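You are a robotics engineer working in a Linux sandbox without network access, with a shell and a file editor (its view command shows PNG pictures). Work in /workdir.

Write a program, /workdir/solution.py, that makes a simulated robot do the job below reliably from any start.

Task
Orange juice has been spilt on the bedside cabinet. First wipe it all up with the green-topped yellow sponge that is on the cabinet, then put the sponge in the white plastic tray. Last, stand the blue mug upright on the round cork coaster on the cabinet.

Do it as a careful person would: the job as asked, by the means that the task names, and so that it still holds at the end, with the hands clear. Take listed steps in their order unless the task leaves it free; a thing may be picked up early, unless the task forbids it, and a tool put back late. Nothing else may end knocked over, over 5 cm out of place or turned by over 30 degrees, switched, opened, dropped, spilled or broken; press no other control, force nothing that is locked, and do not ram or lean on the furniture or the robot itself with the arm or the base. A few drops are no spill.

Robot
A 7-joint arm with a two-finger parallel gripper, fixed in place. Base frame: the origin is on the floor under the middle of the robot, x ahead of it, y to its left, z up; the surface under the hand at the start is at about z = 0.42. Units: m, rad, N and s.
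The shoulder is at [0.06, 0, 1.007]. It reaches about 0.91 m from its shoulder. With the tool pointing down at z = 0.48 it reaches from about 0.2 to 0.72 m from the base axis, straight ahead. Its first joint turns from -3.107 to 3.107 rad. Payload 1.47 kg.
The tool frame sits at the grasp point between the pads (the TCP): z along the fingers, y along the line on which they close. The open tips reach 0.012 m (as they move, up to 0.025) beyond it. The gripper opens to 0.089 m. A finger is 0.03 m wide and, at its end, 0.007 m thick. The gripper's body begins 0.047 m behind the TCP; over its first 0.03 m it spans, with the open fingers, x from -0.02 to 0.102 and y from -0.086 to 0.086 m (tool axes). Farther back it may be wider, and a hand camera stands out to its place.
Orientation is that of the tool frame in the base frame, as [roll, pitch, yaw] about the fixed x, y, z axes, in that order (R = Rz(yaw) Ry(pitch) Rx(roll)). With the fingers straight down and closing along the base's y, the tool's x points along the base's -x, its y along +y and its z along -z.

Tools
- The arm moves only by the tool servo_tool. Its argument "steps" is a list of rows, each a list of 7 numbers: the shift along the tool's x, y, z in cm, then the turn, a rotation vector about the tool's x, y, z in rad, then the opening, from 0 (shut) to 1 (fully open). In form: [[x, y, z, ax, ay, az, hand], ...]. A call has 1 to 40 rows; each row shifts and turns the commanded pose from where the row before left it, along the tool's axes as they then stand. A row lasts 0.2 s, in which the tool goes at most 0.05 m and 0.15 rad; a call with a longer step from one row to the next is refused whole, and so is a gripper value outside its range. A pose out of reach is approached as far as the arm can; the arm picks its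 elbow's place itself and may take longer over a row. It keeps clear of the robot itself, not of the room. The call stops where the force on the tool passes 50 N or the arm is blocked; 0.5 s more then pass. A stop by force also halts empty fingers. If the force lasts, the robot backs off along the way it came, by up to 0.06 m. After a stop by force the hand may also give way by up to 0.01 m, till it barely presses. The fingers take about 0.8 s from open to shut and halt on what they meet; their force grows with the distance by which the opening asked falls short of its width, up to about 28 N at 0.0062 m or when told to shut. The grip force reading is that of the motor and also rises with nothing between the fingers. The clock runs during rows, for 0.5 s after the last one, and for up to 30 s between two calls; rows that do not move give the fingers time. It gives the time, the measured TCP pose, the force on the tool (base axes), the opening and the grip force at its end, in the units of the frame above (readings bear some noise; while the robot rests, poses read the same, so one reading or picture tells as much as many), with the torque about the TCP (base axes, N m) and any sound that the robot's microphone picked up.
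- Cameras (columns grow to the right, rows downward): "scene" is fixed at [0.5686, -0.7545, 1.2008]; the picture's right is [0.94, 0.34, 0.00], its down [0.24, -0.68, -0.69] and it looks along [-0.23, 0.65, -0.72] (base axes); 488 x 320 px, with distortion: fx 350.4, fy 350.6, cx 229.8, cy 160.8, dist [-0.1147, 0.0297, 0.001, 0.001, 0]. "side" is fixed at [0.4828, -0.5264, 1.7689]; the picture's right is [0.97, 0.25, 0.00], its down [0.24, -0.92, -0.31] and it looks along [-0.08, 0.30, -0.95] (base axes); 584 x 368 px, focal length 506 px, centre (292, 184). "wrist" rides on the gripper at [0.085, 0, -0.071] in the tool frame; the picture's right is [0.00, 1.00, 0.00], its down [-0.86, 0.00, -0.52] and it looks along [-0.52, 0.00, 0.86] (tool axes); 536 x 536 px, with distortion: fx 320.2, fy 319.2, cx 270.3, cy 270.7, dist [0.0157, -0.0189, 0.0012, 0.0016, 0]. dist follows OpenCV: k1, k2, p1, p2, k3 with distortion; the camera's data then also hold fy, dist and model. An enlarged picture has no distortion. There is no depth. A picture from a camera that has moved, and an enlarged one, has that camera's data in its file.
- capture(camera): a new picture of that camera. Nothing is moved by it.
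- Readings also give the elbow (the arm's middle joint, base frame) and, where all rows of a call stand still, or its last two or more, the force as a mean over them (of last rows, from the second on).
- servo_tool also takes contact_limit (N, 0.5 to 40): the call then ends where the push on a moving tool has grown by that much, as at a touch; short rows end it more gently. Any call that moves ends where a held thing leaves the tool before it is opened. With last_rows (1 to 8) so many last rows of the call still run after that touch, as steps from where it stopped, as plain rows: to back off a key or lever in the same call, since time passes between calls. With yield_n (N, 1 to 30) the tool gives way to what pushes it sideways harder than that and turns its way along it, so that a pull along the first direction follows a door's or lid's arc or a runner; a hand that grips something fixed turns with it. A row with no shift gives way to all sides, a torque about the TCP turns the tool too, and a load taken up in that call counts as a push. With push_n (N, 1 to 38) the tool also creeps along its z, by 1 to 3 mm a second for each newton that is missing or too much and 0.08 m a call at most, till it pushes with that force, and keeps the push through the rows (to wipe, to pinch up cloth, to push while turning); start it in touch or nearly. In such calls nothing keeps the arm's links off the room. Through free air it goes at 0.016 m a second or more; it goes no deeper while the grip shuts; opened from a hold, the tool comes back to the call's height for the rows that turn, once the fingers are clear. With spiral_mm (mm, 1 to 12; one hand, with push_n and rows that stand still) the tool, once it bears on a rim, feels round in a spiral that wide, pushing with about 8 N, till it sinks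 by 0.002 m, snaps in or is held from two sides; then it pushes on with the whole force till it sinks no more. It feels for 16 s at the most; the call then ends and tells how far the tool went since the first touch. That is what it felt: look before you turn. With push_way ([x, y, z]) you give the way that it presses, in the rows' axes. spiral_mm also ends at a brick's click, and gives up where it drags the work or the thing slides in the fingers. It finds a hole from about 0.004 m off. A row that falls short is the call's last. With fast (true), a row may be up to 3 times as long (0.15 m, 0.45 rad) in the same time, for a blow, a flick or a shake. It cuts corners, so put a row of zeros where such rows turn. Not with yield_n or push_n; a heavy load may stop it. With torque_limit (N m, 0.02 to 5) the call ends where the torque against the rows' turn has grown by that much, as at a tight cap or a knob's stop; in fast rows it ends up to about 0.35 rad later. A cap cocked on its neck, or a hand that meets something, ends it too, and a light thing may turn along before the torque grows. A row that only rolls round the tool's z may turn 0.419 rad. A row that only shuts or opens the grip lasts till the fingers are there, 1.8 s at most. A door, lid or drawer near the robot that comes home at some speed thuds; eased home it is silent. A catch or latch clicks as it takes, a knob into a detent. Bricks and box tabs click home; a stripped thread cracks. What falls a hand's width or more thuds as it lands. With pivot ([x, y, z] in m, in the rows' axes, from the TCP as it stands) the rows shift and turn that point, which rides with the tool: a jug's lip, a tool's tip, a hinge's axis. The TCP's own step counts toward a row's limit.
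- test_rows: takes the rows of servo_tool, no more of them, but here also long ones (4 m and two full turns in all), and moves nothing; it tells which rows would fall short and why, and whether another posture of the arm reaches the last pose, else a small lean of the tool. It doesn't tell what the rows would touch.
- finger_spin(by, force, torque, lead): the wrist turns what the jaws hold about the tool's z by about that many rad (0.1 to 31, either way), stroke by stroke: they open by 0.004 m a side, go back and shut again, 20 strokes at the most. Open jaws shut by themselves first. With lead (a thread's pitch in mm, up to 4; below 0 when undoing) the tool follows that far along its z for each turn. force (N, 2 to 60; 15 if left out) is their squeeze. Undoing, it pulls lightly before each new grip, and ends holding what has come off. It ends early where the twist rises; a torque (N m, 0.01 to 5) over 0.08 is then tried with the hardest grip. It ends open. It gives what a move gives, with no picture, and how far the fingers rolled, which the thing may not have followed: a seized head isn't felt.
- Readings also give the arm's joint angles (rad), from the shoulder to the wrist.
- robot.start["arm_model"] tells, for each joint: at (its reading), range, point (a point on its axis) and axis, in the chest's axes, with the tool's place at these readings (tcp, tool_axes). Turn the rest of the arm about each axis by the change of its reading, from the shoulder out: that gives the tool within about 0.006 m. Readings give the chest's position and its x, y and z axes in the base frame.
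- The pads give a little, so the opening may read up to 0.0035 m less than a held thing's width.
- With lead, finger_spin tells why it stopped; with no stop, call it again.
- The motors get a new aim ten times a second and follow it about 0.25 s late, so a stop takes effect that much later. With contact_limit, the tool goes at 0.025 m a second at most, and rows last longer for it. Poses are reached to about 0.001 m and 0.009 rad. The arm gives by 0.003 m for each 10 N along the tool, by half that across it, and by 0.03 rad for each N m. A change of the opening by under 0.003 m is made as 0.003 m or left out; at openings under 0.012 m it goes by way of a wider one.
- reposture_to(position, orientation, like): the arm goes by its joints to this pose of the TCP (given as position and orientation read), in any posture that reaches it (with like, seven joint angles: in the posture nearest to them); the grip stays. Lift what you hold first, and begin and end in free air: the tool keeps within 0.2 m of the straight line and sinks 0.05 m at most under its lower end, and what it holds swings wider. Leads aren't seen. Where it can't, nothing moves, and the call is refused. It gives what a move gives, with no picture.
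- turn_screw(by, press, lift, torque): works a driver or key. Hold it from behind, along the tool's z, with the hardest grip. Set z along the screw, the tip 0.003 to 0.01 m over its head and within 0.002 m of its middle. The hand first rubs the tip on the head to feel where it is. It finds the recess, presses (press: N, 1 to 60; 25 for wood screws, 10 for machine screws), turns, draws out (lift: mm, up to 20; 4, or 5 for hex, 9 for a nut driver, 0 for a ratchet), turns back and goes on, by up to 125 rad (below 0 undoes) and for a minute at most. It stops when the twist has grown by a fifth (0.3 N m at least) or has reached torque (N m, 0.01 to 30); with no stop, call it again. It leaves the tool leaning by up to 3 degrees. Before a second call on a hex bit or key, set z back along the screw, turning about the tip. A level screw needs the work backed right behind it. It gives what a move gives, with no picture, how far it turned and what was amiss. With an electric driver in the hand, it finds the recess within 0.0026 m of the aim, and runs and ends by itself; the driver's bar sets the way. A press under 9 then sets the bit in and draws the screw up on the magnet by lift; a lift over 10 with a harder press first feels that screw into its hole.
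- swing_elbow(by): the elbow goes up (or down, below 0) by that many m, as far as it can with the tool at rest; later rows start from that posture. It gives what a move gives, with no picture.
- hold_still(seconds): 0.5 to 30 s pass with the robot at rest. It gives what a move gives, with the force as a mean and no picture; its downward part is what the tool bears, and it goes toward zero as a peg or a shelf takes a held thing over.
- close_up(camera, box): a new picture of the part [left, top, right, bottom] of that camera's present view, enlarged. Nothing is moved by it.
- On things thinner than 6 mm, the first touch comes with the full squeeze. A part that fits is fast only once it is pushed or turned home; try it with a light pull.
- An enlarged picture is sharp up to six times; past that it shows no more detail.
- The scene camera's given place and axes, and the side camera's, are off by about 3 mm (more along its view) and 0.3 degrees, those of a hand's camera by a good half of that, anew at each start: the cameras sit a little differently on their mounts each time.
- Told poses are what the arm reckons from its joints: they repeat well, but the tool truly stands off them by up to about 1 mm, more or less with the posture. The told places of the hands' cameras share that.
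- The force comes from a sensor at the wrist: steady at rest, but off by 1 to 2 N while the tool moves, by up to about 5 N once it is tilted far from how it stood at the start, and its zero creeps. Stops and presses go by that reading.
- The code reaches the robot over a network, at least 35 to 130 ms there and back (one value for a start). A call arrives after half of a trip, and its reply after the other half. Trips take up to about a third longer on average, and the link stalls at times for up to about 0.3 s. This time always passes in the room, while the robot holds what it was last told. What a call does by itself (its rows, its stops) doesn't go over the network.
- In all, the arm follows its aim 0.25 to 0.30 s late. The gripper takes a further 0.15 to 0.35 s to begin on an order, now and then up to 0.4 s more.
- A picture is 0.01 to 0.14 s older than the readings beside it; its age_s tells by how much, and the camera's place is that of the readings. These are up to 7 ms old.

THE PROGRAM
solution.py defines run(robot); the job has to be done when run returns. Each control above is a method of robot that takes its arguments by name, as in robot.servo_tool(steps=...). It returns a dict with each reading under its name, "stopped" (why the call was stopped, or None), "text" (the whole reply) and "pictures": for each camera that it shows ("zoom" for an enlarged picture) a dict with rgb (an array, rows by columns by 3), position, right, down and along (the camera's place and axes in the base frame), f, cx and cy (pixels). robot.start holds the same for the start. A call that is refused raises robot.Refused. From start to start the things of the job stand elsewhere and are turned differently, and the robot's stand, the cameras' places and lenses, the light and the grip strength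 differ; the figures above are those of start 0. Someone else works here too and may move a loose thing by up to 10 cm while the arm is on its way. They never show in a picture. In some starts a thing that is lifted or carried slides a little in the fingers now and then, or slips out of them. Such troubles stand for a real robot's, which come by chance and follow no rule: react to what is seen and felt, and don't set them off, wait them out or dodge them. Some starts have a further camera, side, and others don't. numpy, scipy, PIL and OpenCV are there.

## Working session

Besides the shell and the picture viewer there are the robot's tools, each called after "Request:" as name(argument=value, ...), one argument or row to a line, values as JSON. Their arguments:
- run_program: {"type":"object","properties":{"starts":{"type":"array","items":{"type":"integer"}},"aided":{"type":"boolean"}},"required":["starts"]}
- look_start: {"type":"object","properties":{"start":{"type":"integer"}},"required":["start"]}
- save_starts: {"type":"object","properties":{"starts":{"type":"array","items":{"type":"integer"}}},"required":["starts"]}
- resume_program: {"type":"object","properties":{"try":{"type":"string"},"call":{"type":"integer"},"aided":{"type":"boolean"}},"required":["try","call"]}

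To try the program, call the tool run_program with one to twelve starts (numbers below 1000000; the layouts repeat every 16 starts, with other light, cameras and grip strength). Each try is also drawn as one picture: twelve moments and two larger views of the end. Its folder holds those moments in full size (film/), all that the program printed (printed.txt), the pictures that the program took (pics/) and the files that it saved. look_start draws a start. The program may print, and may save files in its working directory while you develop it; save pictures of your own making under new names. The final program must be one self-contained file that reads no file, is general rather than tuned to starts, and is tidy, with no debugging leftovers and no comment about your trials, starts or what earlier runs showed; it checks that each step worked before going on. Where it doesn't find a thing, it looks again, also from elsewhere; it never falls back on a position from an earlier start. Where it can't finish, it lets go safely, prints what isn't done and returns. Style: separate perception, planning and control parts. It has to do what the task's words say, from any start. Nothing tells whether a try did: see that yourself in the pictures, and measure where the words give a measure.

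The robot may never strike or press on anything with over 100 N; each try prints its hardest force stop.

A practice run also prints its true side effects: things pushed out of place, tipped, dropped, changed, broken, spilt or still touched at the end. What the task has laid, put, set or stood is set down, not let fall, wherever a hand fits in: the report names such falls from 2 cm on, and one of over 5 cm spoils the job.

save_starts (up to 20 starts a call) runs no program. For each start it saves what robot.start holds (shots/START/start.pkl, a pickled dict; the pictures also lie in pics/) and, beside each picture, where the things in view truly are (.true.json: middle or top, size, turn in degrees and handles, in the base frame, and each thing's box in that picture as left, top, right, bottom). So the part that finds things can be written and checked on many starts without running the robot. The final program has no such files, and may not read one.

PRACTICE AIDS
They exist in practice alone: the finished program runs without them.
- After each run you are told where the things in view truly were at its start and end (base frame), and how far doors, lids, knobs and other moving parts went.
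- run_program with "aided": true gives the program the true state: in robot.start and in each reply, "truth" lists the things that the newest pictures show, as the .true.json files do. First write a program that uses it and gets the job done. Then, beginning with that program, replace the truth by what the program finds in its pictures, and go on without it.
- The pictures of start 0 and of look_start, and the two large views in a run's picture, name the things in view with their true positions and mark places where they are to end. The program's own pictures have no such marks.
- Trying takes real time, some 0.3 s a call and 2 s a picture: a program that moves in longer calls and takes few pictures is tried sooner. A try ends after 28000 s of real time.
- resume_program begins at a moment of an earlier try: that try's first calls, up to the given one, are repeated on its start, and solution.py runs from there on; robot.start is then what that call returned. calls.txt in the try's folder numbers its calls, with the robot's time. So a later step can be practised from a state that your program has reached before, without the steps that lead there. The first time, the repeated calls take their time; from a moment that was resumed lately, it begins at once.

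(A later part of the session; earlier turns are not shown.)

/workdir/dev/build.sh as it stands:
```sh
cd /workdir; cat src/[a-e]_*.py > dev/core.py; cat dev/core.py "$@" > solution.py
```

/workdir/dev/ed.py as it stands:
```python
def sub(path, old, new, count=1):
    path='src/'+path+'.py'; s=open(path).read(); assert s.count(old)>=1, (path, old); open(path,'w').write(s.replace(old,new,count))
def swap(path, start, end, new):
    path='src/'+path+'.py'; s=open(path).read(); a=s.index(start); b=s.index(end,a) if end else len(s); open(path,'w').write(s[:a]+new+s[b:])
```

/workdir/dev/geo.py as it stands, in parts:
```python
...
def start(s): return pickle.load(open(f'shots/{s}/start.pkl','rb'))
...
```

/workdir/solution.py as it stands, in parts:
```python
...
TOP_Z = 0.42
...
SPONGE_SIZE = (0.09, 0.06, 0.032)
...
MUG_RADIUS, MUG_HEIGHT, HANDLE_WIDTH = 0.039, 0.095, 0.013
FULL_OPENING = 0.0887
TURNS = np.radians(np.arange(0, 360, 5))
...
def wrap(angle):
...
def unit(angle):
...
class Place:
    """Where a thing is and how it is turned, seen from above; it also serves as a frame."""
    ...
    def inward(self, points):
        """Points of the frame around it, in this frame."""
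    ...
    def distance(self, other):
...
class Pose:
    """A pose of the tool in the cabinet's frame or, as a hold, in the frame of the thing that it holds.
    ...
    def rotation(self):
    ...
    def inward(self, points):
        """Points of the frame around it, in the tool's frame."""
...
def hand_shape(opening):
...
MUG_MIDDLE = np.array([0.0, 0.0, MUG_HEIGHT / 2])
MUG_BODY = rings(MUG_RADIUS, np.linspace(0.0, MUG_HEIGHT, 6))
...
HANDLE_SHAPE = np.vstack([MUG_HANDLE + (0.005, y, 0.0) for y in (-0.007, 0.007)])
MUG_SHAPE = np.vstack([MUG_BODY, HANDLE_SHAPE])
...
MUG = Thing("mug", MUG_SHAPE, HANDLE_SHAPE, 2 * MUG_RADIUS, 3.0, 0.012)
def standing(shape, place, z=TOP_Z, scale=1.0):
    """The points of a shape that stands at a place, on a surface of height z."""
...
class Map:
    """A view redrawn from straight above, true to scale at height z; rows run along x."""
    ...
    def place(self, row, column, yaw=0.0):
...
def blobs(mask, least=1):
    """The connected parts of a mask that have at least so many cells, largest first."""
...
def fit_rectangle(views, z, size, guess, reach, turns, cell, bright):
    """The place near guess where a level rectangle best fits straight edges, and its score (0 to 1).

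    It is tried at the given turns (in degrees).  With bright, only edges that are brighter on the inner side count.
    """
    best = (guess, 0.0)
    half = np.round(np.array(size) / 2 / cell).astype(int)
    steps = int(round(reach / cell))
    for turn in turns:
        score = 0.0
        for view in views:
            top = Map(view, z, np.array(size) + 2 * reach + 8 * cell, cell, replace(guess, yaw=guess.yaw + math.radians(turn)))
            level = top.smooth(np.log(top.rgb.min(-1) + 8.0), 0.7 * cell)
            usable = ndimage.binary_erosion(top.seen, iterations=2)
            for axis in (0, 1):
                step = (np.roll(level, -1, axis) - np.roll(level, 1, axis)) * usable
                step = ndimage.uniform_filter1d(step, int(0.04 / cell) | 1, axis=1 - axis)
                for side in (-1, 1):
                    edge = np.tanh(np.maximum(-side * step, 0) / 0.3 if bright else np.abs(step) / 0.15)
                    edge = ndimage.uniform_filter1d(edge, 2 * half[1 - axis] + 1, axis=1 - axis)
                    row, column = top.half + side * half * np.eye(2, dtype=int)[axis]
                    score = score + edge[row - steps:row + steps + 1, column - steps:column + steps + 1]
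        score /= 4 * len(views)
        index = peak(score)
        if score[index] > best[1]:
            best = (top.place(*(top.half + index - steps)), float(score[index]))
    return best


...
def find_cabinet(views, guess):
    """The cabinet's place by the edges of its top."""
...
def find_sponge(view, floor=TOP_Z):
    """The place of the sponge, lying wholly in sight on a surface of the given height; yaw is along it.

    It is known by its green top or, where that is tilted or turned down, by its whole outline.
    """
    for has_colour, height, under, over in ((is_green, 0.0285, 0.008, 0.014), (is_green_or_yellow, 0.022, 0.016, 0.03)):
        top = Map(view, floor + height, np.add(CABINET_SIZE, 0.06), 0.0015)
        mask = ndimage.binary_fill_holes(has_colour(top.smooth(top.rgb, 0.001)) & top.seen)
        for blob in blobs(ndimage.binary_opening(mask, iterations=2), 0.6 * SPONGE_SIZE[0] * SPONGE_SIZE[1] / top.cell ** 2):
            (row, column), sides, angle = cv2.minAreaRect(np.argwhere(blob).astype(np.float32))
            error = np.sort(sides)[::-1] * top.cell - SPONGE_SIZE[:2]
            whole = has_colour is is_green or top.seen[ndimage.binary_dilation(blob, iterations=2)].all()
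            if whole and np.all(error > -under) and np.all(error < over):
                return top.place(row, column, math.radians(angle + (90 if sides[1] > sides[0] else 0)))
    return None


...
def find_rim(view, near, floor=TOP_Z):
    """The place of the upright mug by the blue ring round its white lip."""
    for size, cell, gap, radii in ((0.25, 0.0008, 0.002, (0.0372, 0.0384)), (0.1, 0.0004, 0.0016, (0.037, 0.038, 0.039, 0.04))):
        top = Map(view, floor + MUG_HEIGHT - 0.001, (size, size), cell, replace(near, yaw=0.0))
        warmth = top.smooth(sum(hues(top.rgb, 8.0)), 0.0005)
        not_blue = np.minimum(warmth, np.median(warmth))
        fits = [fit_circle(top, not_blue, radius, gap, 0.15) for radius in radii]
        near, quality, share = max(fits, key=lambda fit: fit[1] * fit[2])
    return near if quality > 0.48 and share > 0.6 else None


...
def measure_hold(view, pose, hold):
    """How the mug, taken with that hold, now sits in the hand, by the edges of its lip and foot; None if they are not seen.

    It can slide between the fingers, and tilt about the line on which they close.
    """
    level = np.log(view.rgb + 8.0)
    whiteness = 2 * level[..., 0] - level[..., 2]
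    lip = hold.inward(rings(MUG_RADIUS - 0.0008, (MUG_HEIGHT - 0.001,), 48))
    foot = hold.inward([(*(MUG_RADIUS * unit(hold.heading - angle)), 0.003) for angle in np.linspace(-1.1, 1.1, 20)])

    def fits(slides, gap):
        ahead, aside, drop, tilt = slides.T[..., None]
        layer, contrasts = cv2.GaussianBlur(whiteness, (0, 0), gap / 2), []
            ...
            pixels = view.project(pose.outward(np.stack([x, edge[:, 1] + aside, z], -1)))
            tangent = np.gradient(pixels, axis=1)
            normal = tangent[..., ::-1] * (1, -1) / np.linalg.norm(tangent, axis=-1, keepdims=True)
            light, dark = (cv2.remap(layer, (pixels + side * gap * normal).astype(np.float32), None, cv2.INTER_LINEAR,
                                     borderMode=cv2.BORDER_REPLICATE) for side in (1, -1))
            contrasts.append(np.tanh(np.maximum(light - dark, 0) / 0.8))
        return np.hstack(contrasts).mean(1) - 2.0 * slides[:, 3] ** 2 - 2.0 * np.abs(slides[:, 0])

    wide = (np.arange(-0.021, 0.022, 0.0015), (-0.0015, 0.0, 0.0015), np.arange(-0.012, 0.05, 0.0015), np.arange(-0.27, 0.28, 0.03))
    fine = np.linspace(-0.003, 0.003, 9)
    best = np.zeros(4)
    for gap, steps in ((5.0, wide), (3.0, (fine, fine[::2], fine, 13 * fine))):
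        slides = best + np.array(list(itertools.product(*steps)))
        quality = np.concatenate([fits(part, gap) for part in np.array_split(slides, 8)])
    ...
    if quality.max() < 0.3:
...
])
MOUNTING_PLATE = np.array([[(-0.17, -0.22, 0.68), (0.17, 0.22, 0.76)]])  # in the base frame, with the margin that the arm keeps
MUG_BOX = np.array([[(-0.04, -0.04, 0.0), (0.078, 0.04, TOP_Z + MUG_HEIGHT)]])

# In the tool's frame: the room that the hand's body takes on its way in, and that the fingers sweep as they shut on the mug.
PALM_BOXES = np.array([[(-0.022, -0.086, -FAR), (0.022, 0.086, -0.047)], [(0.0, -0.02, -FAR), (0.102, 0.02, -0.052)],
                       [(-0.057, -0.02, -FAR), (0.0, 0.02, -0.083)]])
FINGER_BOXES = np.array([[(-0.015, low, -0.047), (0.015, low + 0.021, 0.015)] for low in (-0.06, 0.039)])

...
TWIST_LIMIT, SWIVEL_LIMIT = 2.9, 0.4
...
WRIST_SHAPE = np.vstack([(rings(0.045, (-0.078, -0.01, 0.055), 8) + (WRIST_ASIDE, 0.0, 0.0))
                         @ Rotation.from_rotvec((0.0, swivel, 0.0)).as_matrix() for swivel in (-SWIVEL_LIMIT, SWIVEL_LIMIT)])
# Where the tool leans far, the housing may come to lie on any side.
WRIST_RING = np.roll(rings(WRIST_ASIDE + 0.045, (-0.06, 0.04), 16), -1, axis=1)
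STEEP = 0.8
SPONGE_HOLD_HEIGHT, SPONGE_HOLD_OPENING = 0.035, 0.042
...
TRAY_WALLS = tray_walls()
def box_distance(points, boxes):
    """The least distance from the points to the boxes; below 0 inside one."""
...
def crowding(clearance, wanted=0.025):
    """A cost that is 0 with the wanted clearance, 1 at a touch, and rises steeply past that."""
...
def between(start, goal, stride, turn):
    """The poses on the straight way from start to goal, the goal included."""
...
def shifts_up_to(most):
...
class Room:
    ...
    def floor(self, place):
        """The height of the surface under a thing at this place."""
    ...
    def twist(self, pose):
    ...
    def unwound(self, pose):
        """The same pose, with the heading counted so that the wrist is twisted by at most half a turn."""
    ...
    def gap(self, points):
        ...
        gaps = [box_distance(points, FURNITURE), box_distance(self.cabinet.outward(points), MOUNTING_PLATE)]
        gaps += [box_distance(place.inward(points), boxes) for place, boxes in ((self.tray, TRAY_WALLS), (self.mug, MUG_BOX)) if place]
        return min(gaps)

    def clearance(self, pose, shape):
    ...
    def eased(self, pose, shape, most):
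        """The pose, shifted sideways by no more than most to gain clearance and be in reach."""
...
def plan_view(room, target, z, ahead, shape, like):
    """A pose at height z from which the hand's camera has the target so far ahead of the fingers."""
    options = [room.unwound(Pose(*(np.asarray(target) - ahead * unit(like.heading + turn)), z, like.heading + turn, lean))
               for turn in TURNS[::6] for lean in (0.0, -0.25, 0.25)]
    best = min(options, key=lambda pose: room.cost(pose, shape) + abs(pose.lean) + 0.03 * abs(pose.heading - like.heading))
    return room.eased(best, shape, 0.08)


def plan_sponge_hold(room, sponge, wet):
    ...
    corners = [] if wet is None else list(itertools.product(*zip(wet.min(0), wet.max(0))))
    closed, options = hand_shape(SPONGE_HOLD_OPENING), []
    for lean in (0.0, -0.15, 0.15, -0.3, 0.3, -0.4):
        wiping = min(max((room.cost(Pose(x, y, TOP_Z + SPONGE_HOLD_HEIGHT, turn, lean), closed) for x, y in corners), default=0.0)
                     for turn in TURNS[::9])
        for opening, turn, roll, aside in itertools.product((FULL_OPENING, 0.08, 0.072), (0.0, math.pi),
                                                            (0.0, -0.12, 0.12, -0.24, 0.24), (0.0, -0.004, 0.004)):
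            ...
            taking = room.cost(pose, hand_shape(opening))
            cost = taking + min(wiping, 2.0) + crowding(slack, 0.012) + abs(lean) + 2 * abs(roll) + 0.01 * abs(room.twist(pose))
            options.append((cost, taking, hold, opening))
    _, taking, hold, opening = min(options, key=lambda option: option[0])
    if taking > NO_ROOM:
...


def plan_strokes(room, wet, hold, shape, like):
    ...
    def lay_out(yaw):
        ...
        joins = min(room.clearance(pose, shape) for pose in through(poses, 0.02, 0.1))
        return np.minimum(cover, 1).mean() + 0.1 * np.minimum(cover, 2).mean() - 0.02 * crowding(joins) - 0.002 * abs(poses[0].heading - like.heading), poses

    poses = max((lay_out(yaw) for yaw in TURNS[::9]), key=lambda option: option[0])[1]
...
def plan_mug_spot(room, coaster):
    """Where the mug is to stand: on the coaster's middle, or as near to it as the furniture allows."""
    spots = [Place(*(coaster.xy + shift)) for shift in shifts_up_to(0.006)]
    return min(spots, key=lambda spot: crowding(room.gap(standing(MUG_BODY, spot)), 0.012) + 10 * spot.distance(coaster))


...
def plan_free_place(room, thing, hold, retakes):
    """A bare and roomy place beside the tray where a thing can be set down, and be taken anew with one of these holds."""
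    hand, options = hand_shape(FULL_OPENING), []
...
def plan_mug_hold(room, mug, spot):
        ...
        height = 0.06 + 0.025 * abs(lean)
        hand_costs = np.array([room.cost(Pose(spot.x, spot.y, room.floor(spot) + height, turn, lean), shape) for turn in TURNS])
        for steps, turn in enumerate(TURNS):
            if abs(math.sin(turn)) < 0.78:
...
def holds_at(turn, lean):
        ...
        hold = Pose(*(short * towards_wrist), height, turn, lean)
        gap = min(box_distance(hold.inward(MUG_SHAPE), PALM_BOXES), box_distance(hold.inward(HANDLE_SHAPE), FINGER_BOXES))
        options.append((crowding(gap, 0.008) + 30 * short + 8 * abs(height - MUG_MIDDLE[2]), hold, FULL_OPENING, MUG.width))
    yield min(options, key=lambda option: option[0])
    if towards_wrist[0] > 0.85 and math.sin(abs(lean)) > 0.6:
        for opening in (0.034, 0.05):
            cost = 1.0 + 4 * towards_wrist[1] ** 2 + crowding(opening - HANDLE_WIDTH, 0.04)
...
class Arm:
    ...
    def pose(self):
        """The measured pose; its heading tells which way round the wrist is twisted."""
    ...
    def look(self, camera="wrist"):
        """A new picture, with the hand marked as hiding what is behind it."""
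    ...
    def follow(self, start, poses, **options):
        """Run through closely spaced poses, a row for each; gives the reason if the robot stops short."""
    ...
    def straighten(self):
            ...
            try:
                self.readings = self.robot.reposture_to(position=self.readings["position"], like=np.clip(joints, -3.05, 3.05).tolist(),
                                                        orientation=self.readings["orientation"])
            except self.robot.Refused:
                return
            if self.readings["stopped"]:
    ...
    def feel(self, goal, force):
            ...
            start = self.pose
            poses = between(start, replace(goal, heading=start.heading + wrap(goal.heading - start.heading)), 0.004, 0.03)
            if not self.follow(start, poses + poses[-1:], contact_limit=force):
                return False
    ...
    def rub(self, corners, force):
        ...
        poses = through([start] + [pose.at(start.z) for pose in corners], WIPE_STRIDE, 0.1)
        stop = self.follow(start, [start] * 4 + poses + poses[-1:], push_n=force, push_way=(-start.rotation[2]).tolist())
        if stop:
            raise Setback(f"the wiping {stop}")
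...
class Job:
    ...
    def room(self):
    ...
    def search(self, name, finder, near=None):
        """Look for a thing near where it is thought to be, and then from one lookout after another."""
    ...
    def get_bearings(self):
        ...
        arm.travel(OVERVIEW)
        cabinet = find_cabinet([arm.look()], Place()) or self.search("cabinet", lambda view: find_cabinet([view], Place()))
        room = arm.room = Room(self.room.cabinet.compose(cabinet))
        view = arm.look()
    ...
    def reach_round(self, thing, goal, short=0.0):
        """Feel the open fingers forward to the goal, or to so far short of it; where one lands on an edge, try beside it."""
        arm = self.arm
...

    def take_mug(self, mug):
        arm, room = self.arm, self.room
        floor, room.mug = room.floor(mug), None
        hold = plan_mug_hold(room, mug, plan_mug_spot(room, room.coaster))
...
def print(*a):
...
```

View /workdir/runs/025_start1/film.png

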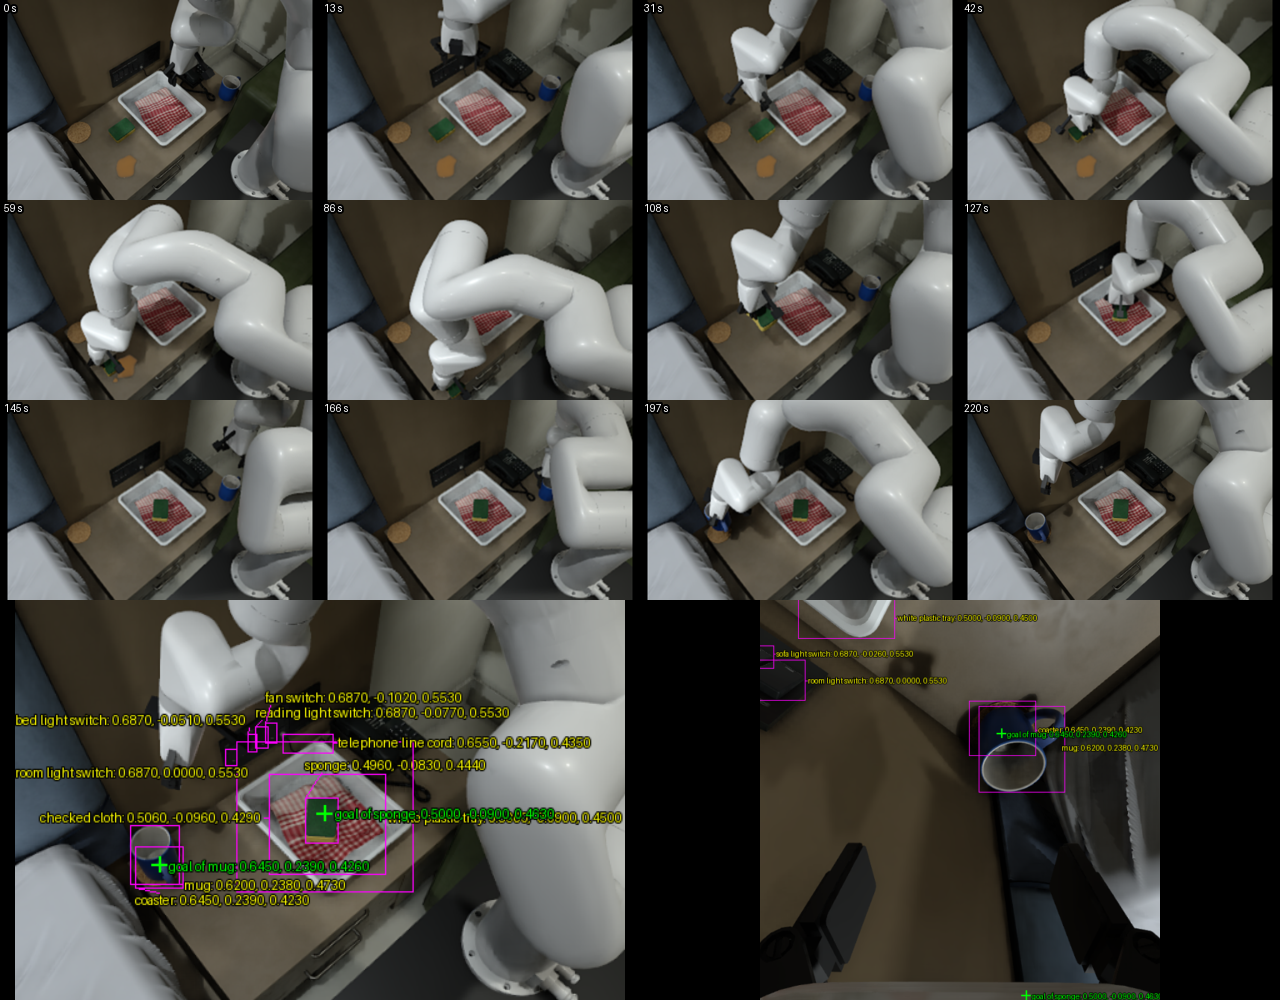

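```bash
cd /workdir && cp -r src dev/src_025 && cat > /tmp/tidy.py <<'EOF'
import sys; sys.path.insert(0,'dev')
from ed import *
sub('b_percept','''    for turn in turns:
        score = 0.0
        for view in views:
            top = Map(view, z, np.array(size) + 2 * reach + 8 * cell, cell, replace(guess, yaw=guess.yaw + math.radians(turn)))
''','''    for turn in turns:
        score, turned = 0.0, replace(guess, yaw=guess.yaw + math.radians(turn))
        for view in views:
            top = Map(view, z, np.array(size) + 2 * reach + 8 * cell, cell, turned)
''')
sub('b_percept','''        for blob in blobs(ndimage.binary_opening(mask, iterations=2), 0.6 * SPONGE_SIZE[0] * SPONGE_SIZE[1] / top.cell ** 2):
''','''        least = 0.6 * SPONGE_SIZE[0] * SPONGE_SIZE[1] / top.cell ** 2
        for blob in blobs(ndimage.binary_opening(mask, iterations=2), least):
''')
sub('b_percept','''    for size, cell, gap, radii in ((0.25, 0.0008, 0.002, (0.0372, 0.0384)), (0.1, 0.0004, 0.0016, (0.037, 0.038, 0.039, 0.04))):
''','''    coarse, fine = (0.25, 0.0008, 0.002, (0.0372, 0.0384)), (0.1, 0.0004, 0.0016, (0.037, 0.038, 0.039, 0.04))
    for size, cell, gap, radii in (coarse, fine):
''')
sub('b_percept','''    """How the mug, taken with that hold, now sits in the hand, by the edges of its lip and foot; None if they are not seen.

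    It can slide between the fingers, and tilt about the line on which they close.
''','''    """How the mug, taken with that hold, now sits in the hand; None if the edges of its lip and foot are not seen.

    It can slide between the fingers, and tilt about the line on which they close.
''')
sub('b_percept','''    wide = (np.arange(-0.021, 0.022, 0.0015), (-0.0015, 0.0, 0.0015), np.arange(-0.012, 0.05, 0.0015), np.arange(-0.27, 0.28, 0.03))
''','''    wide = (np.arange(-0.021, 0.022, 0.0015), (-0.0015, 0.0, 0.0015), np.arange(-0.012, 0.05, 0.0015),
            np.arange(-0.27, 0.28, 0.03))
''')
sub('c_plan','''MOUNTING_PLATE = np.array([[(-0.17, -0.22, 0.68), (0.17, 0.22, 0.76)]])  # in the base frame, with the margin that the arm keeps
MUG_BOX = np.array([[(-0.04, -0.04, 0.0), (0.078, 0.04, TOP_Z + MUG_HEIGHT)]])

# In the tool's frame: the room that the hand's body takes on its way in, and that the fingers sweep as they shut on the mug.
''','''MUG_BOX = np.array([[(-0.04, -0.04, 0.0), (0.078, 0.04, TOP_Z + MUG_HEIGHT)]])
# In the base frame: the plate that bears the arm, with the margin that the arm keeps from it.
MOUNTING_PLATE = np.array([[(-0.17, -0.22, 0.68), (0.17, 0.22, 0.76)]])

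# In the tool's frame: the room that the hand's body takes on its way in, and that the fingers sweep as they shut.
''')
sub('c_plan','''                         @ Rotation.from_rotvec((0.0, swivel, 0.0)).as_matrix() for swivel in (-SWIVEL_LIMIT, SWIVEL_LIMIT)])
''','''                         @ Rotation.from_rotvec((0.0, swivel, 0.0)).as_matrix()
                         for swivel in (-SWIVEL_LIMIT, SWIVEL_LIMIT)])
''')
sub('c_plan','''        gaps += [box_distance(place.inward(points), boxes) for place, boxes in ((self.tray, TRAY_WALLS), (self.mug, MUG_BOX)) if place]
        return min(gaps)
''','''        loose = ((self.tray, TRAY_WALLS), (self.mug, MUG_BOX))
        return min(gaps + [box_distance(place.inward(points), boxes) for place, boxes in loose if place])
''')
sub('c_plan','''    options = [room.unwound(Pose(*(np.asarray(target) - ahead * unit(like.heading + turn)), z, like.heading + turn, lean))
               for turn in TURNS[::6] for lean in (0.0, -0.25, 0.25)]
    best = min(options, key=lambda pose: room.cost(pose, shape) + abs(pose.lean) + 0.03 * abs(pose.heading - like.heading))
    return room.eased(best, shape, 0.08)
''','''    options = [room.unwound(Pose(*(np.asarray(target) - ahead * unit(heading)), z, heading, lean))
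               for heading in like.heading + TURNS[::6] for lean in (0.0, -0.25, 0.25)]

    def cost(pose):
        return room.cost(pose, shape) + abs(pose.lean) + 0.03 * abs(pose.heading - like.heading)

    return room.eased(min(options, key=cost), shape, 0.08)
''')
sub('c_plan','''    closed, options = hand_shape(SPONGE_HOLD_OPENING), []
    for lean in (0.0, -0.15, 0.15, -0.3, 0.3, -0.4):
        wiping = min(max((room.cost(Pose(x, y, TOP_Z + SPONGE_HOLD_HEIGHT, turn, lean), closed) for x, y in corners), default=0.0)
                     for turn in TURNS[::9])
''','''    closed, z, options = hand_shape(SPONGE_HOLD_OPENING), TOP_Z + SPONGE_HOLD_HEIGHT, []
    for lean in (0.0, -0.15, 0.15, -0.3, 0.3, -0.4):
        wiping = min(max((room.cost(Pose(x, y, z, turn, lean), closed) for x, y in corners), default=0.0)
                     for turn in TURNS[::9])
''')
sub('c_plan','''            cost = taking + min(wiping, 2.0) + crowding(slack, 0.012) + abs(lean) + 2 * abs(roll) + 0.01 * abs(room.twist(pose))
            options.append((cost, taking, hold, opening))
''','''            slant = abs(lean) + 2 * abs(roll) + 0.01 * abs(room.twist(pose))
            options.append((taking + min(wiping, 2.0) + crowding(slack, 0.012) + slant, taking, hold, opening))
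''')
sub('c_plan','''        return np.minimum(cover, 1).mean() + 0.1 * np.minimum(cover, 2).mean() - 0.02 * crowding(joins) - 0.002 * abs(poses[0].heading - like.heading), poses
''','''        covered = np.minimum(cover, 1).mean() + 0.1 * np.minimum(cover, 2).mean()
        return covered - 0.02 * crowding(joins) - 0.002 * abs(poses[0].heading - like.heading), poses
''')
sub('c_plan','''    spots = [Place(*(coaster.xy + shift)) for shift in shifts_up_to(0.006)]
    return min(spots, key=lambda spot: crowding(room.gap(standing(MUG_BODY, spot)), 0.012) + 10 * spot.distance(coaster))
''','''    return min((Place(*(coaster.xy + shift)) for shift in shifts_up_to(0.006)),
               key=lambda spot: crowding(room.gap(standing(MUG_BODY, spot)), 0.012) + 10 * spot.distance(coaster))
''')
sub('c_plan','''    """A bare and roomy place beside the tray where a thing can be set down, and be taken anew with one of these holds."""''',
'''    """A bare and roomy place beside the tray to set a thing down, where one of these holds can take it anew."""''')
sub('c_plan','''        hand_costs = np.array([room.cost(Pose(spot.x, spot.y, room.floor(spot) + height, turn, lean), shape) for turn in TURNS])
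''','''        z = room.floor(spot) + height
        hand_costs = np.array([room.cost(Pose(spot.x, spot.y, z, turn, lean), shape) for turn in TURNS])
''')
sub('c_plan','''        gap = min(box_distance(hold.inward(MUG_SHAPE), PALM_BOXES), box_distance(hold.inward(HANDLE_SHAPE), FINGER_BOXES))
        options.append((crowding(gap, 0.008) + 30 * short + 8 * abs(height - MUG_MIDDLE[2]), hold, FULL_OPENING, MUG.width))
''','''        gap = min(box_distance(hold.inward(MUG_SHAPE), PALM_BOXES),
                  box_distance(hold.inward(HANDLE_SHAPE), FINGER_BOXES))
        cost = crowding(gap, 0.008) + 30 * short + 8 * abs(height - MUG_MIDDLE[2])
        options.append((cost, hold, FULL_OPENING, MUG.width))
''')
sub('d_control','''                self.readings = self.robot.reposture_to(position=self.readings["position"], like=np.clip(joints, -3.05, 3.05).tolist(),
                                                        orientation=self.readings["orientation"])
''','''                self.readings = self.robot.reposture_to(position=self.readings["position"],
                                                        orientation=self.readings["orientation"],
                                                        like=np.clip(joints, -3.05, 3.05).tolist())
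''')
sub('d_control','''            poses = between(start, replace(goal, heading=start.heading + wrap(goal.heading - start.heading)), 0.004, 0.03)
''','''            goal = replace(goal, heading=start.heading + wrap(goal.heading - start.heading))
            poses = between(start, goal, 0.004, 0.03)
''')
sub('d_control','''        stop = self.follow(start, [start] * 4 + poses + poses[-1:], push_n=force, push_way=(-start.rotation[2]).tolist())
''','''        down = (-start.rotation[2]).tolist()
        stop = self.follow(start, [start] * 4 + poses + poses[-1:], push_n=force, push_way=down)
''')
sub('e_job','''        cabinet = find_cabinet([arm.look()], Place()) or self.search("cabinet", lambda view: find_cabinet([view], Place()))
''','''        cabinet = (find_cabinet([arm.look()], Place())
                   or self.search("cabinet", lambda view: find_cabinet([view], Place())))
''')
sub('e_job','''        """Feel the open fingers forward to the goal, or to so far short of it; where one lands on an edge, try beside it."""''',
'''        """Feel the open fingers forward to the goal, or to so far short of it; at an edge, try beside it."""''')
EOF
python3 /tmp/tidy.py && sh dev/build.sh && awk 'length>120{print FILENAME":"FNR": "length}' solution.py; python3 - <<'EOF'
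import ast,re,collections
s=open('/workdir/solution.py').read(); t=ast.parse(s)
names=[]
for n in ast.walk(t):
    if isinstance(n,(ast.FunctionDef,ast.ClassDef)): names.append(n.name)
for n in t.body:
    if isinstance(n,ast.Assign):
        for x in n.targets:
            names+= [e.id for e in ast.walk(x) if isinstance(e,ast.Name)]
    if isinstance(n,(ast.Import,ast.ImportFrom)): names+=[(a.asname or a.name) for a in n.names]
print([n for n in names if len(re.findall(r'\b'+re.escape(n)+r'\b',s))<2])
# unused locals / args
for f in ast.walk(t):
    if isinstance(f,ast.FunctionDef):
        st={e.id for e in ast.walk(f) if isinstance(e,ast.Name) and isinstance(e.ctx,ast.Store)}|{a.arg for a in f.args.args}
        ld={e.id for e in ast.walk(f) if isinstance(e,ast.Name) and isinstance(e.ctx,ast.Load)}
        u=st-ld-{'_','self'}
        if u: print(f.name,u)
EOF
```

```text
[]
take_mug {'arm'}
```

```bash
cd /workdir && python3 - <<'EOF'
import sys; sys.path.insert(0,'dev')
from ed import *
sub('e_job','''    def take_mug(self, mug):
        arm, room = self.arm, self.room
''','''    def take_mug(self, mug):
        room = self.room
''')
EOF
sh dev/build.sh dev/log.py dev/drop.py && python3 -c "import ast;ast.parse(open('solution.py').read())"
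```

```text
(no output)
```

Request:
run_program(
  starts=[5,8,11,13],
  aided=true,
)

```text
start 5: the program ran to its end; ended at 540 s after 274 calls; force stops 0; side effects: sponge was laid on the spill, not wiped over it; picture: runs/026_start5/film.png
truly, at the start (base frame, m): sponge middle [0.43, 0.1, 0.436]; white plastic tray middle [0.4, -0.09, 0.45], turned -90.0 degrees; mug middle [0.277, -0.383, 0.467], turned -9.0 degrees; coaster top [0.437, 0.221, 0.426], turned -86.0 degrees; room light switch middle [0.587, 0.0, 0.553], turned to 7.0 degrees (shut -7.0, open 7.0); sofa light switch middle [0.587, -0.026, 0.553], turned to 7.0 degrees (shut -7.0, open 7.0); bed light switch middle [0.587, -0.051, 0.553], turned to 7.0 degrees (shut -7.0, open 7.0); reading light switch middle [0.587, -0.077, 0.553], turned to -7.0 degrees (shut -7.0, open 7.0); fan switch middle [0.587, -0.102, 0.553], turned to -7.0 degrees (shut -7.0, open 7.0); coaster middle [0.437, 0.221, 0.423], turned -86.0 degrees; telephone line plug middle [0.586, -0.134, 0.523], turned -90.0 degrees; checked cloth middle [0.406, -0.096, 0.429], its own corners [[0.318, 0.008, 0.427], [0.309, -0.011, 0.429], [0.361, 0.008, 0.426], [0.353, 0.014, 0.432]], 26% lying open; telephone line cord middle [0.555, -0.217, 0.435]
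truly, at the end (base frame, m): sponge middle [0.399, -0.1, 0.444]; white plastic tray middle [0.403, -0.107, 0.45], turned -85.0 degrees; mug middle [0.42, 0.229, 0.473], turned 157.0 degrees; coaster top [0.437, 0.221, 0.426], turned -86.0 degrees; coaster middle [0.437, 0.221, 0.423], turned -86.0 degrees; room light switch middle [0.587, 0.0, 0.553], turned to 7.0 degrees (shut -7.0, open 7.0); sofa light switch middle [0.587, -0.026, 0.553], turned to 7.0 degrees (shut -7.0, open 7.0); bed light switch middle [0.587, -0.051, 0.553], turned to 7.0 degrees (shut -7.0, open 7.0); reading light switch middle [0.587, -0.077, 0.553], turned to -7.0 degrees (shut -7.0, open 7.0); fan switch middle [0.587, -0.102, 0.553], turned to -7.0 degrees (shut -7.0, open 7.0); checked cloth middle [0.41, -0.112, 0.429], its own corners [[0.314, -0.014, 0.427], [0.306, -0.034, 0.428], [0.357, -0.011, 0.426], [0.347, -0.007, 0.432]], 26% lying open
truly, parts that move: room light switch turns from -7 (shut) to 7 (open) degrees: 7 at the start, 7 to 7 on the way, 7 at the end; sofa light switch turns from -7 (shut) to 7 (open) degrees: 7 at the start, 7 to 7 on the way, 7 at the end; bed light switch turns from -7 (shut) to 7 (open) degrees: 7 at the start, 7 to 7 on the way, 7 at the end; reading light switch turns from -7 (shut) to 7 (open) degrees: -7 at the start, -7 to -7 on the way, -7 at the end; fan switch turns from -7 (shut) to 7 (open) degrees: -7 at the start, -7 to -7 on the way, -7 at the end; lower bedside drawer slides from 0 (shut) to 260 (open) mm: 0 at the start, 0 to 0 on the way, 0 at the end; star key slides from 0 (shut) to 2 (open) mm: -0 at the start, -0 to -0 on the way, -0 at the end; eight key slides from 0 (shut) to 2 (open) mm: -0 at the start, -0 to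 -0 on the way, -0 at the end
DROPPED near [-0.07   0.174  0.59 ]
Setback: the arm let it fall
Setback: the mug does not stand upright
Done: the juice is wiped up, the sponge is in the tray and the mug stands on the coaster.

start 8: the program ran to its end; ended at 548 s after 352 calls; force stops 0; side effects: mug broken; mug was dropped, not set down; sponge was laid on the spill, not wiped over it; picture: runs/026_start8/film.png
truly, at the start (base frame, m): sponge middle [0.581, 0.119, 0.436]; white plastic tray middle [0.5, -0.09, 0.45], turned -90.0 degrees; mug middle [0.396, -0.408, 0.467], turned 167.0 degrees; coaster top [0.562, 0.236, 0.426], turned -89.0 degrees; coaster middle [0.562, 0.236, 0.423], turned -89.0 degrees; room light switch middle [0.687, 0.0, 0.553], turned to 7.0 degrees (shut -7.0, open 7.0); sofa light switch middle [0.687, -0.026, 0.553], turned to 7.0 degrees (shut -7.0, open 7.0); bed light switch middle [0.687, -0.051, 0.553], turned to 7.0 degrees (shut -7.0, open 7.0); reading light switch middle [0.687, -0.077, 0.553], turned to -7.0 degrees (shut -7.0, open 7.0); fan switch middle [0.687, -0.102, 0.553], turned to -7.0 degrees (shut -7.0, open 7.0); checked cloth middle [0.506, -0.096, 0.429], its own corners [[0.418, 0.008, 0.427], [0.409, -0.011, 0.429], [0.461, 0.008, 0.426], [0.453, 0.014, 0.432]], 26% lying open
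truly, at the end (base frame, m): sponge middle [0.505, -0.084, 0.444]; white plastic tray middle [0.5, -0.09, 0.45], turned -90.0 degrees; mug middle [7.745, -0.89, -59.951], turned 84.0 degrees; coaster top [0.562, 0.236, 0.426], turned -89.0 degrees; coaster middle [0.562, 0.236, 0.423], turned -89.0 degrees; room light switch middle [0.687, 0.0, 0.553], turned to 7.0 degrees (shut -7.0, open 7.0); sofa light switch middle [0.687, -0.026, 0.553], turned to 7.0 degrees (shut -7.0, open 7.0); bed light switch middle [0.687, -0.051, 0.553], turned to 7.0 degrees (shut -7.0, open 7.0); checked cloth middle [0.506, -0.096, 0.429], its own corners [[0.418, 0.008, 0.427], [0.409, -0.011, 0.428], [0.461, 0.008, 0.425], [0.453, 0.014, 0.431]], 26% lying open; reading light switch middle [0.687, -0.077, 0.553], turned to -7.0 degrees (shut -7.0, open 7.0); fan switch middle [0.687, -0.102, 0.553], turned to -7.0 degrees (shut -7.0, open 7.0)
truly, parts that move: room light switch turns from -7 (shut) to 7 (open) degrees: 7 at the start, 7 to 7 on the way, 7 at the end; sofa light switch turns from -7 (shut) to 7 (open) degrees: 7 at the start, 7 to 7 on the way, 7 at the end; bed light switch turns from -7 (shut) to 7 (open) degrees: 7 at the start, 7 to 7 on the way, 7 at the end; reading light switch turns from -7 (shut) to 7 (open) degrees: -7 at the start, -7 to -7 on the way, -7 at the end; fan switch turns from -7 (shut) to 7 (open) degrees: -7 at the start, -7 to -7 on the way, -7 at the end; one key slides from 0 (shut) to 2 (open) mm: -0 at the start, -0 to -0 on the way, -0 at the end; four key slides from 0 (shut) to 2 (open) mm: -0 at the start, -0 to -0 on the way, -0 at the end; seven key slides from 0 (shut) to 2 (open) mm: -0 at the start, -0 to -0 on the way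, -0 at the end
DROPPED near [-0.089 -0.259  0.585]
Setback: the arm let it fall
Setback: the mug is nowhere to be seen
Setback: the mug is not to be seen on the cabinet
Setback: the mug is nowhere to be seen
Setback: the mug is nowhere to be seen
Setback: the mug is nowhere to be seen
Setback: the mug is nowhere to be seen
Setback: the mug is nowhere to be seen
Not done: standing the mug on the coaster

start 11: the program ran to its end; ended at 439 s after 238 calls; force stops 0; side effects: sponge was laid on the spill, not wiped over it; picture: runs/026_start11/film.png
truly, at the start (base frame, m): sponge middle [0.48, 0.1, 0.436]; white plastic tray middle [0.45, -0.09, 0.45], turned -90.0 degrees; mug middle [0.385, -0.4, 0.467], turned -85.0 degrees; coaster top [0.593, 0.194, 0.426], turned 11.0 degrees; fan switch middle [0.637, -0.102, 0.553], turned to -7.0 degrees (shut -7.0, open 7.0); reading light switch middle [0.637, -0.077, 0.553], turned to -7.0 degrees (shut -7.0, open 7.0); bed light switch middle [0.637, -0.051, 0.553], turned to 7.0 degrees (shut -7.0, open 7.0); telephone line plug middle [0.636, -0.134, 0.523], turned -90.0 degrees; sofa light switch middle [0.637, -0.026, 0.553], turned to 7.0 degrees (shut -7.0, open 7.0); room light switch middle [0.637, 0.0, 0.553], turned to 7.0 degrees (shut -7.0, open 7.0); checked cloth middle [0.456, -0.096, 0.429], its own corners [[0.368, 0.008, 0.427], [0.359, -0.011, 0.429], [0.411, 0.008, 0.426], [0.403, 0.014, 0.432]], 26% lying open; telephone handset middle [0.538, -0.313, 0.466], turned -88.0 degrees; telephone line cord middle [0.605, -0.217, 0.435]; coiled handset cord middle [0.414, -0.297, 0.43]; one key middle [0.52, -0.361, 0.455], slid to -0.0 (shut 0.0, open 0.002); four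 key middle [0.504, -0.362, 0.453], slid to -0.0 (shut 0.0, open 0.002)
truly, at the end (base frame, m): sponge middle [0.463, -0.071, 0.444]; white plastic tray middle [0.45, -0.09, 0.45], turned -90.0 degrees; mug middle [0.578, 0.197, 0.473], turned 174.0 degrees; coaster top [0.593, 0.194, 0.426], turned 11.0 degrees; room light switch middle [0.637, 0.0, 0.553], turned to 7.0 degrees (shut -7.0, open 7.0); sofa light switch middle [0.637, -0.026, 0.553], turned to 7.0 degrees (shut -7.0, open 7.0); coaster middle [0.593, 0.194, 0.423], turned 11.0 degrees; bed light switch middle [0.637, -0.051, 0.553], turned to 7.0 degrees (shut -7.0, open 7.0); reading light switch middle [0.637, -0.077, 0.553], turned to -7.0 degrees (shut -7.0, open 7.0); fan switch middle [0.637, -0.102, 0.553], turned to -7.0 degrees (shut -7.0, open 7.0); checked cloth middle [0.458, -0.088, 0.428], its own corners [[0.373, 0.015, 0.437], [0.366, 0.005, 0.428], [0.418, 0.013, 0.426], [0.412, 0.017, 0.449]], 27% lying open
truly, parts that move: fan switch turns from -7 (shut) to 7 (open) degrees: -7 at the start, -7 to -7 on the way, -7 at the end; reading light switch turns from -7 (shut) to 7 (open) degrees: -7 at the start, -7 to -7 on the way, -7 at the end; bed light switch turns from -7 (shut) to 7 (open) degrees: 7 at the start, 7 to 7 on the way, 7 at the end; sofa light switch turns from -7 (shut) to 7 (open) degrees: 7 at the start, 7 to 7 on the way, 7 at the end; room light switch turns from -7 (shut) to 7 (open) degrees: 7 at the start, 7 to 7 on the way, 7 at the end; one key slides from 0 (shut) to 2 (open) mm: -0 at the start, -0 to -0 on the way, -0 at the end; four key slides from 0 (shut) to 2 (open) mm: -0 at the start, -0 to -0 on the way, -0 at the end; seven key slides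 from 0 (shut) to 2 (open) mm: -0 at the start, -0 to -0 on the way, -0 at the end
DROPPED near [-0.07  -0.103  0.59 ]
Setback: the arm let it fall
Done: the juice is wiped up, the sponge is in the tray and the mug stands on the coaster.

start 13: the program ran to its end; ended at 797 s after 464 calls; force stops 0; side effects: sponge was laid on the spill, not wiped over it; picture: runs/026_start13/film.png
truly, at the start (base frame, m): sponge middle [0.536, 0.103, 0.436]; white plastic tray middle [0.45, -0.09, 0.45], turned -90.0 degrees; mug middle [0.323, -0.398, 0.467], turned 102.0 degrees; coaster top [0.586, 0.226, 0.426], turned 180.0 degrees; fan switch middle [0.637, -0.102, 0.553], turned to -7.0 degrees (shut -7.0, open 7.0); reading light switch middle [0.637, -0.077, 0.553], turned to -7.0 degrees (shut -7.0, open 7.0); bed light switch middle [0.637, -0.051, 0.553], turned to 7.0 degrees (shut -7.0, open 7.0); sofa light switch middle [0.637, -0.026, 0.553], turned to 7.0 degrees (shut -7.0, open 7.0); room light switch middle [0.637, 0.0, 0.553], turned to 7.0 degrees (shut -7.0, open 7.0); telephone line plug middle [0.636, -0.134, 0.523], turned -90.0 degrees; checked cloth middle [0.456, -0.096, 0.429], its own corners [[0.368, 0.008, 0.427], [0.359, -0.011, 0.429], [0.411, 0.008, 0.426], [0.403, 0.014, 0.432]], 26% lying open; telephone handset middle [0.538, -0.313, 0.466], turned -88.0 degrees; telephone line cord middle [0.605, -0.217, 0.435]; coiled handset cord middle [0.414, -0.297, 0.43]; seven key middle [0.489, -0.362, 0.451], slid to -0.0 (shut 0.0, open 0.002); four key middle [0.504, -0.362, 0.453], slid to -0.0 (shut 0.0, open 0.002)
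truly, at the end (base frame, m): sponge middle [0.458, -0.049, 0.444]; white plastic tray middle [0.457, -0.048, 0.45], turned -98.0 degrees; mug middle [0.565, 0.234, 0.473], turned 157.0 degrees; coaster top [0.587, 0.226, 0.426], turned 180.0 degrees; coaster middle [0.587, 0.226, 0.423], turned 180.0 degrees; room light switch middle [0.637, 0.0, 0.553], turned to 7.0 degrees (shut -7.0, open 7.0); sofa light switch middle [0.637, -0.026, 0.553], turned to 7.0 degrees (shut -7.0, open 7.0); bed light switch middle [0.637, -0.051, 0.553], turned to 7.0 degrees (shut -7.0, open 7.0); reading light switch middle [0.637, -0.077, 0.553], turned to -7.0 degrees (shut -7.0, open 7.0); fan switch middle [0.637, -0.102, 0.553], turned to -7.0 degrees (shut -7.0, open 7.0); checked cloth middle [0.461, -0.058, 0.429], its own corners [[0.382, 0.055, 0.427], [0.371, 0.036, 0.428], [0.425, 0.05, 0.426], [0.418, 0.057, 0.43]], 26% lying open; telephone line plug middle [0.636, -0.134, 0.523], turned -90.0 degrees
truly, parts that move: fan switch turns from -7 (shut) to 7 (open) degrees: -7 at the start, -7 to -7 on the way, -7 at the end; reading light switch turns from -7 (shut) to 7 (open) degrees: -7 at the start, -7 to -7 on the way, -7 at the end; bed light switch turns from -7 (shut) to 7 (open) degrees: 7 at the start, 7 to 7 on the way, 7 at the end; sofa light switch turns from -7 (shut) to 7 (open) degrees: 7 at the start, 7 to 7 on the way, 7 at the end; room light switch turns from -7 (shut) to 7 (open) degrees: 7 at the start, 7 to 7 on the way, 7 at the end; seven key slides from 0 (shut) to 2 (open) mm: -0 at the start, -0 to -0 on the way, -0 at the end; four key slides from 0 (shut) to 2 (open) mm: -0 at the start, -0 to -0 on the way, -0 at the end; star key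 slides from 0 (shut) to 2 (open) mm: -0 at the start, -0 to -0 on the way, -0 at the end
Setback: the fingers met something at the sponge
DROPPED near [-0.07  -0.171  0.59 ]
Setback: the arm let it fall
Setback: the mug does not stand on the coaster
Setback: the mug does not stand on the coaster
Setback: the mug does not stand on the coaster
Done: the juice is wiped up, the sponge is in the tray and the mug stands on the coaster.
```

```bash
cd /workdir && python3 dev/brief.py 026; python3 dev/ev.py 026 70 | sed -n '/start13/,$p'; grep -n "PRINT" runs/026_start13/log.txt
```

```text
runs/026_start5 minW -0.007 @95 maxJ5 1.5 @74 J6 -0.8 J3 2.0 straighten 27 refused 0
runs/026_start8 minW 0.025 @52 maxJ5 0.6 @25 J6 0.0 J3 0.5 straighten 25 refused 0
runs/026_start11 minW 0.04 @149 maxJ5 0.7 @152 J6 -0.5 J3 1.0 straighten 20 refused 0
runs/026_start13 minW 0.023 @158 maxJ5 0.8 @119 J6 -0.5 J3 0.8 straighten 28 refused 0
runs/026_start13
   minW (0.023, '158')
   PRINT DROPPED near [-0.07  -0.171  0.59 ]
   PRINT Setback: the arm let it fall
   84 t143 grip<release n3 [-0.070 -0.172 0.590 h-14 l-0.20] o0.0883 g0 F[-0.7, 0.0, 0.5] W0.148
   115 t204 grip<lift_mug n3 [-0.037 -0.150 0.460 h45 l0.04] o0.0780 g28 F[0.8, 1.0, -0.2] W0.037
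   129 t234 grip<release n3 [-0.029 0.260 0.461 h-100 l0.03] o0.0888 g0 F[1.2, 0.3, 0.5] W0.099
   MOVED mug [-0.008, 0.258, 0.451] -10.0 tilt 89
   154 t285 grip<lift_mug n3 [-0.029 0.229 0.463 h82 l0.57] o0.0789 g28 F[0.9, -1.0, 2.5] W0.084
   173 t322 grip<release n3 [-0.057 0.297 0.501 h-60 l-1.00] o0.0888 g0 F[-0.6, 0.0, 1.3] W0.137
   215 t393 grip<lift_mug n3 [-0.060 0.302 0.484 h181 l-0.19] o0.0780 g28 F[0.9, 0.7, 0.0] W0.057
   234 t421 grip<release n3 [0.132 0.292 0.491 h171 l-0.20] o0.0888 g0 F[1.0, 0.7, 0.0] W0.090
   PRINT Setback: the mug does not stand on the coaster
   290 t515 grip<lift_mug n3 [0.134 0.292 0.490 h171 l-0.20] o0.0780 g28 F[1.6, 0.7, -0.1] W0.093
   308 t541 grip<release n3 [0.134 0.292 0.490 h171 l-0.21] o0.0883 g0 F[0.9, 0.5, -0.2] W0.096
   PRINT Setback: the mug does not stand on the coaster
   367 t641 grip<lift_mug n3 [0.134 0.293 0.491 h171 l-0.20] o0.0780 g28 F[1.6, 1.0, 0.3] W0.084
   385 t668 grip<release n3 [0.133 0.293 0.491 h171 l-0.20] o0.0888 g0 F[1.2, 0.9, -0.2] W0.085
   PRINT Setback: the mug does not stand on the coaster
   443 t765 grip<lift_mug n3 [0.134 0.293 0.492 h171 l-0.19] o0.0780 g28 F[1.5, 1.1, 0.0] W0.088
   460 t789 grip<release n3 [0.134 0.309 0.492 h161 l-0.20] o0.0888 g0 F[1.3, 1.5, -0.2] W0.076
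   PRINT Done: the juice is wiped up, the sponge is in the tray and the mug stands on the coaster.
33:PRINT Setback: the fingers met something at the sponge
97:PRINT DROPPED near [-0.07  -0.171  0.59 ]
98:PRINT Setback: the arm let it fall
286:PRINT Setback: the mug does not stand on the coaster
368:PRINT Setback: the mug does not stand on the coaster
453:PRINT Setback: the mug does not stand on the coaster
536:PRINT Done: the juice is wiped up, the sponge is in the tray and the mug stands on the coaster.
```

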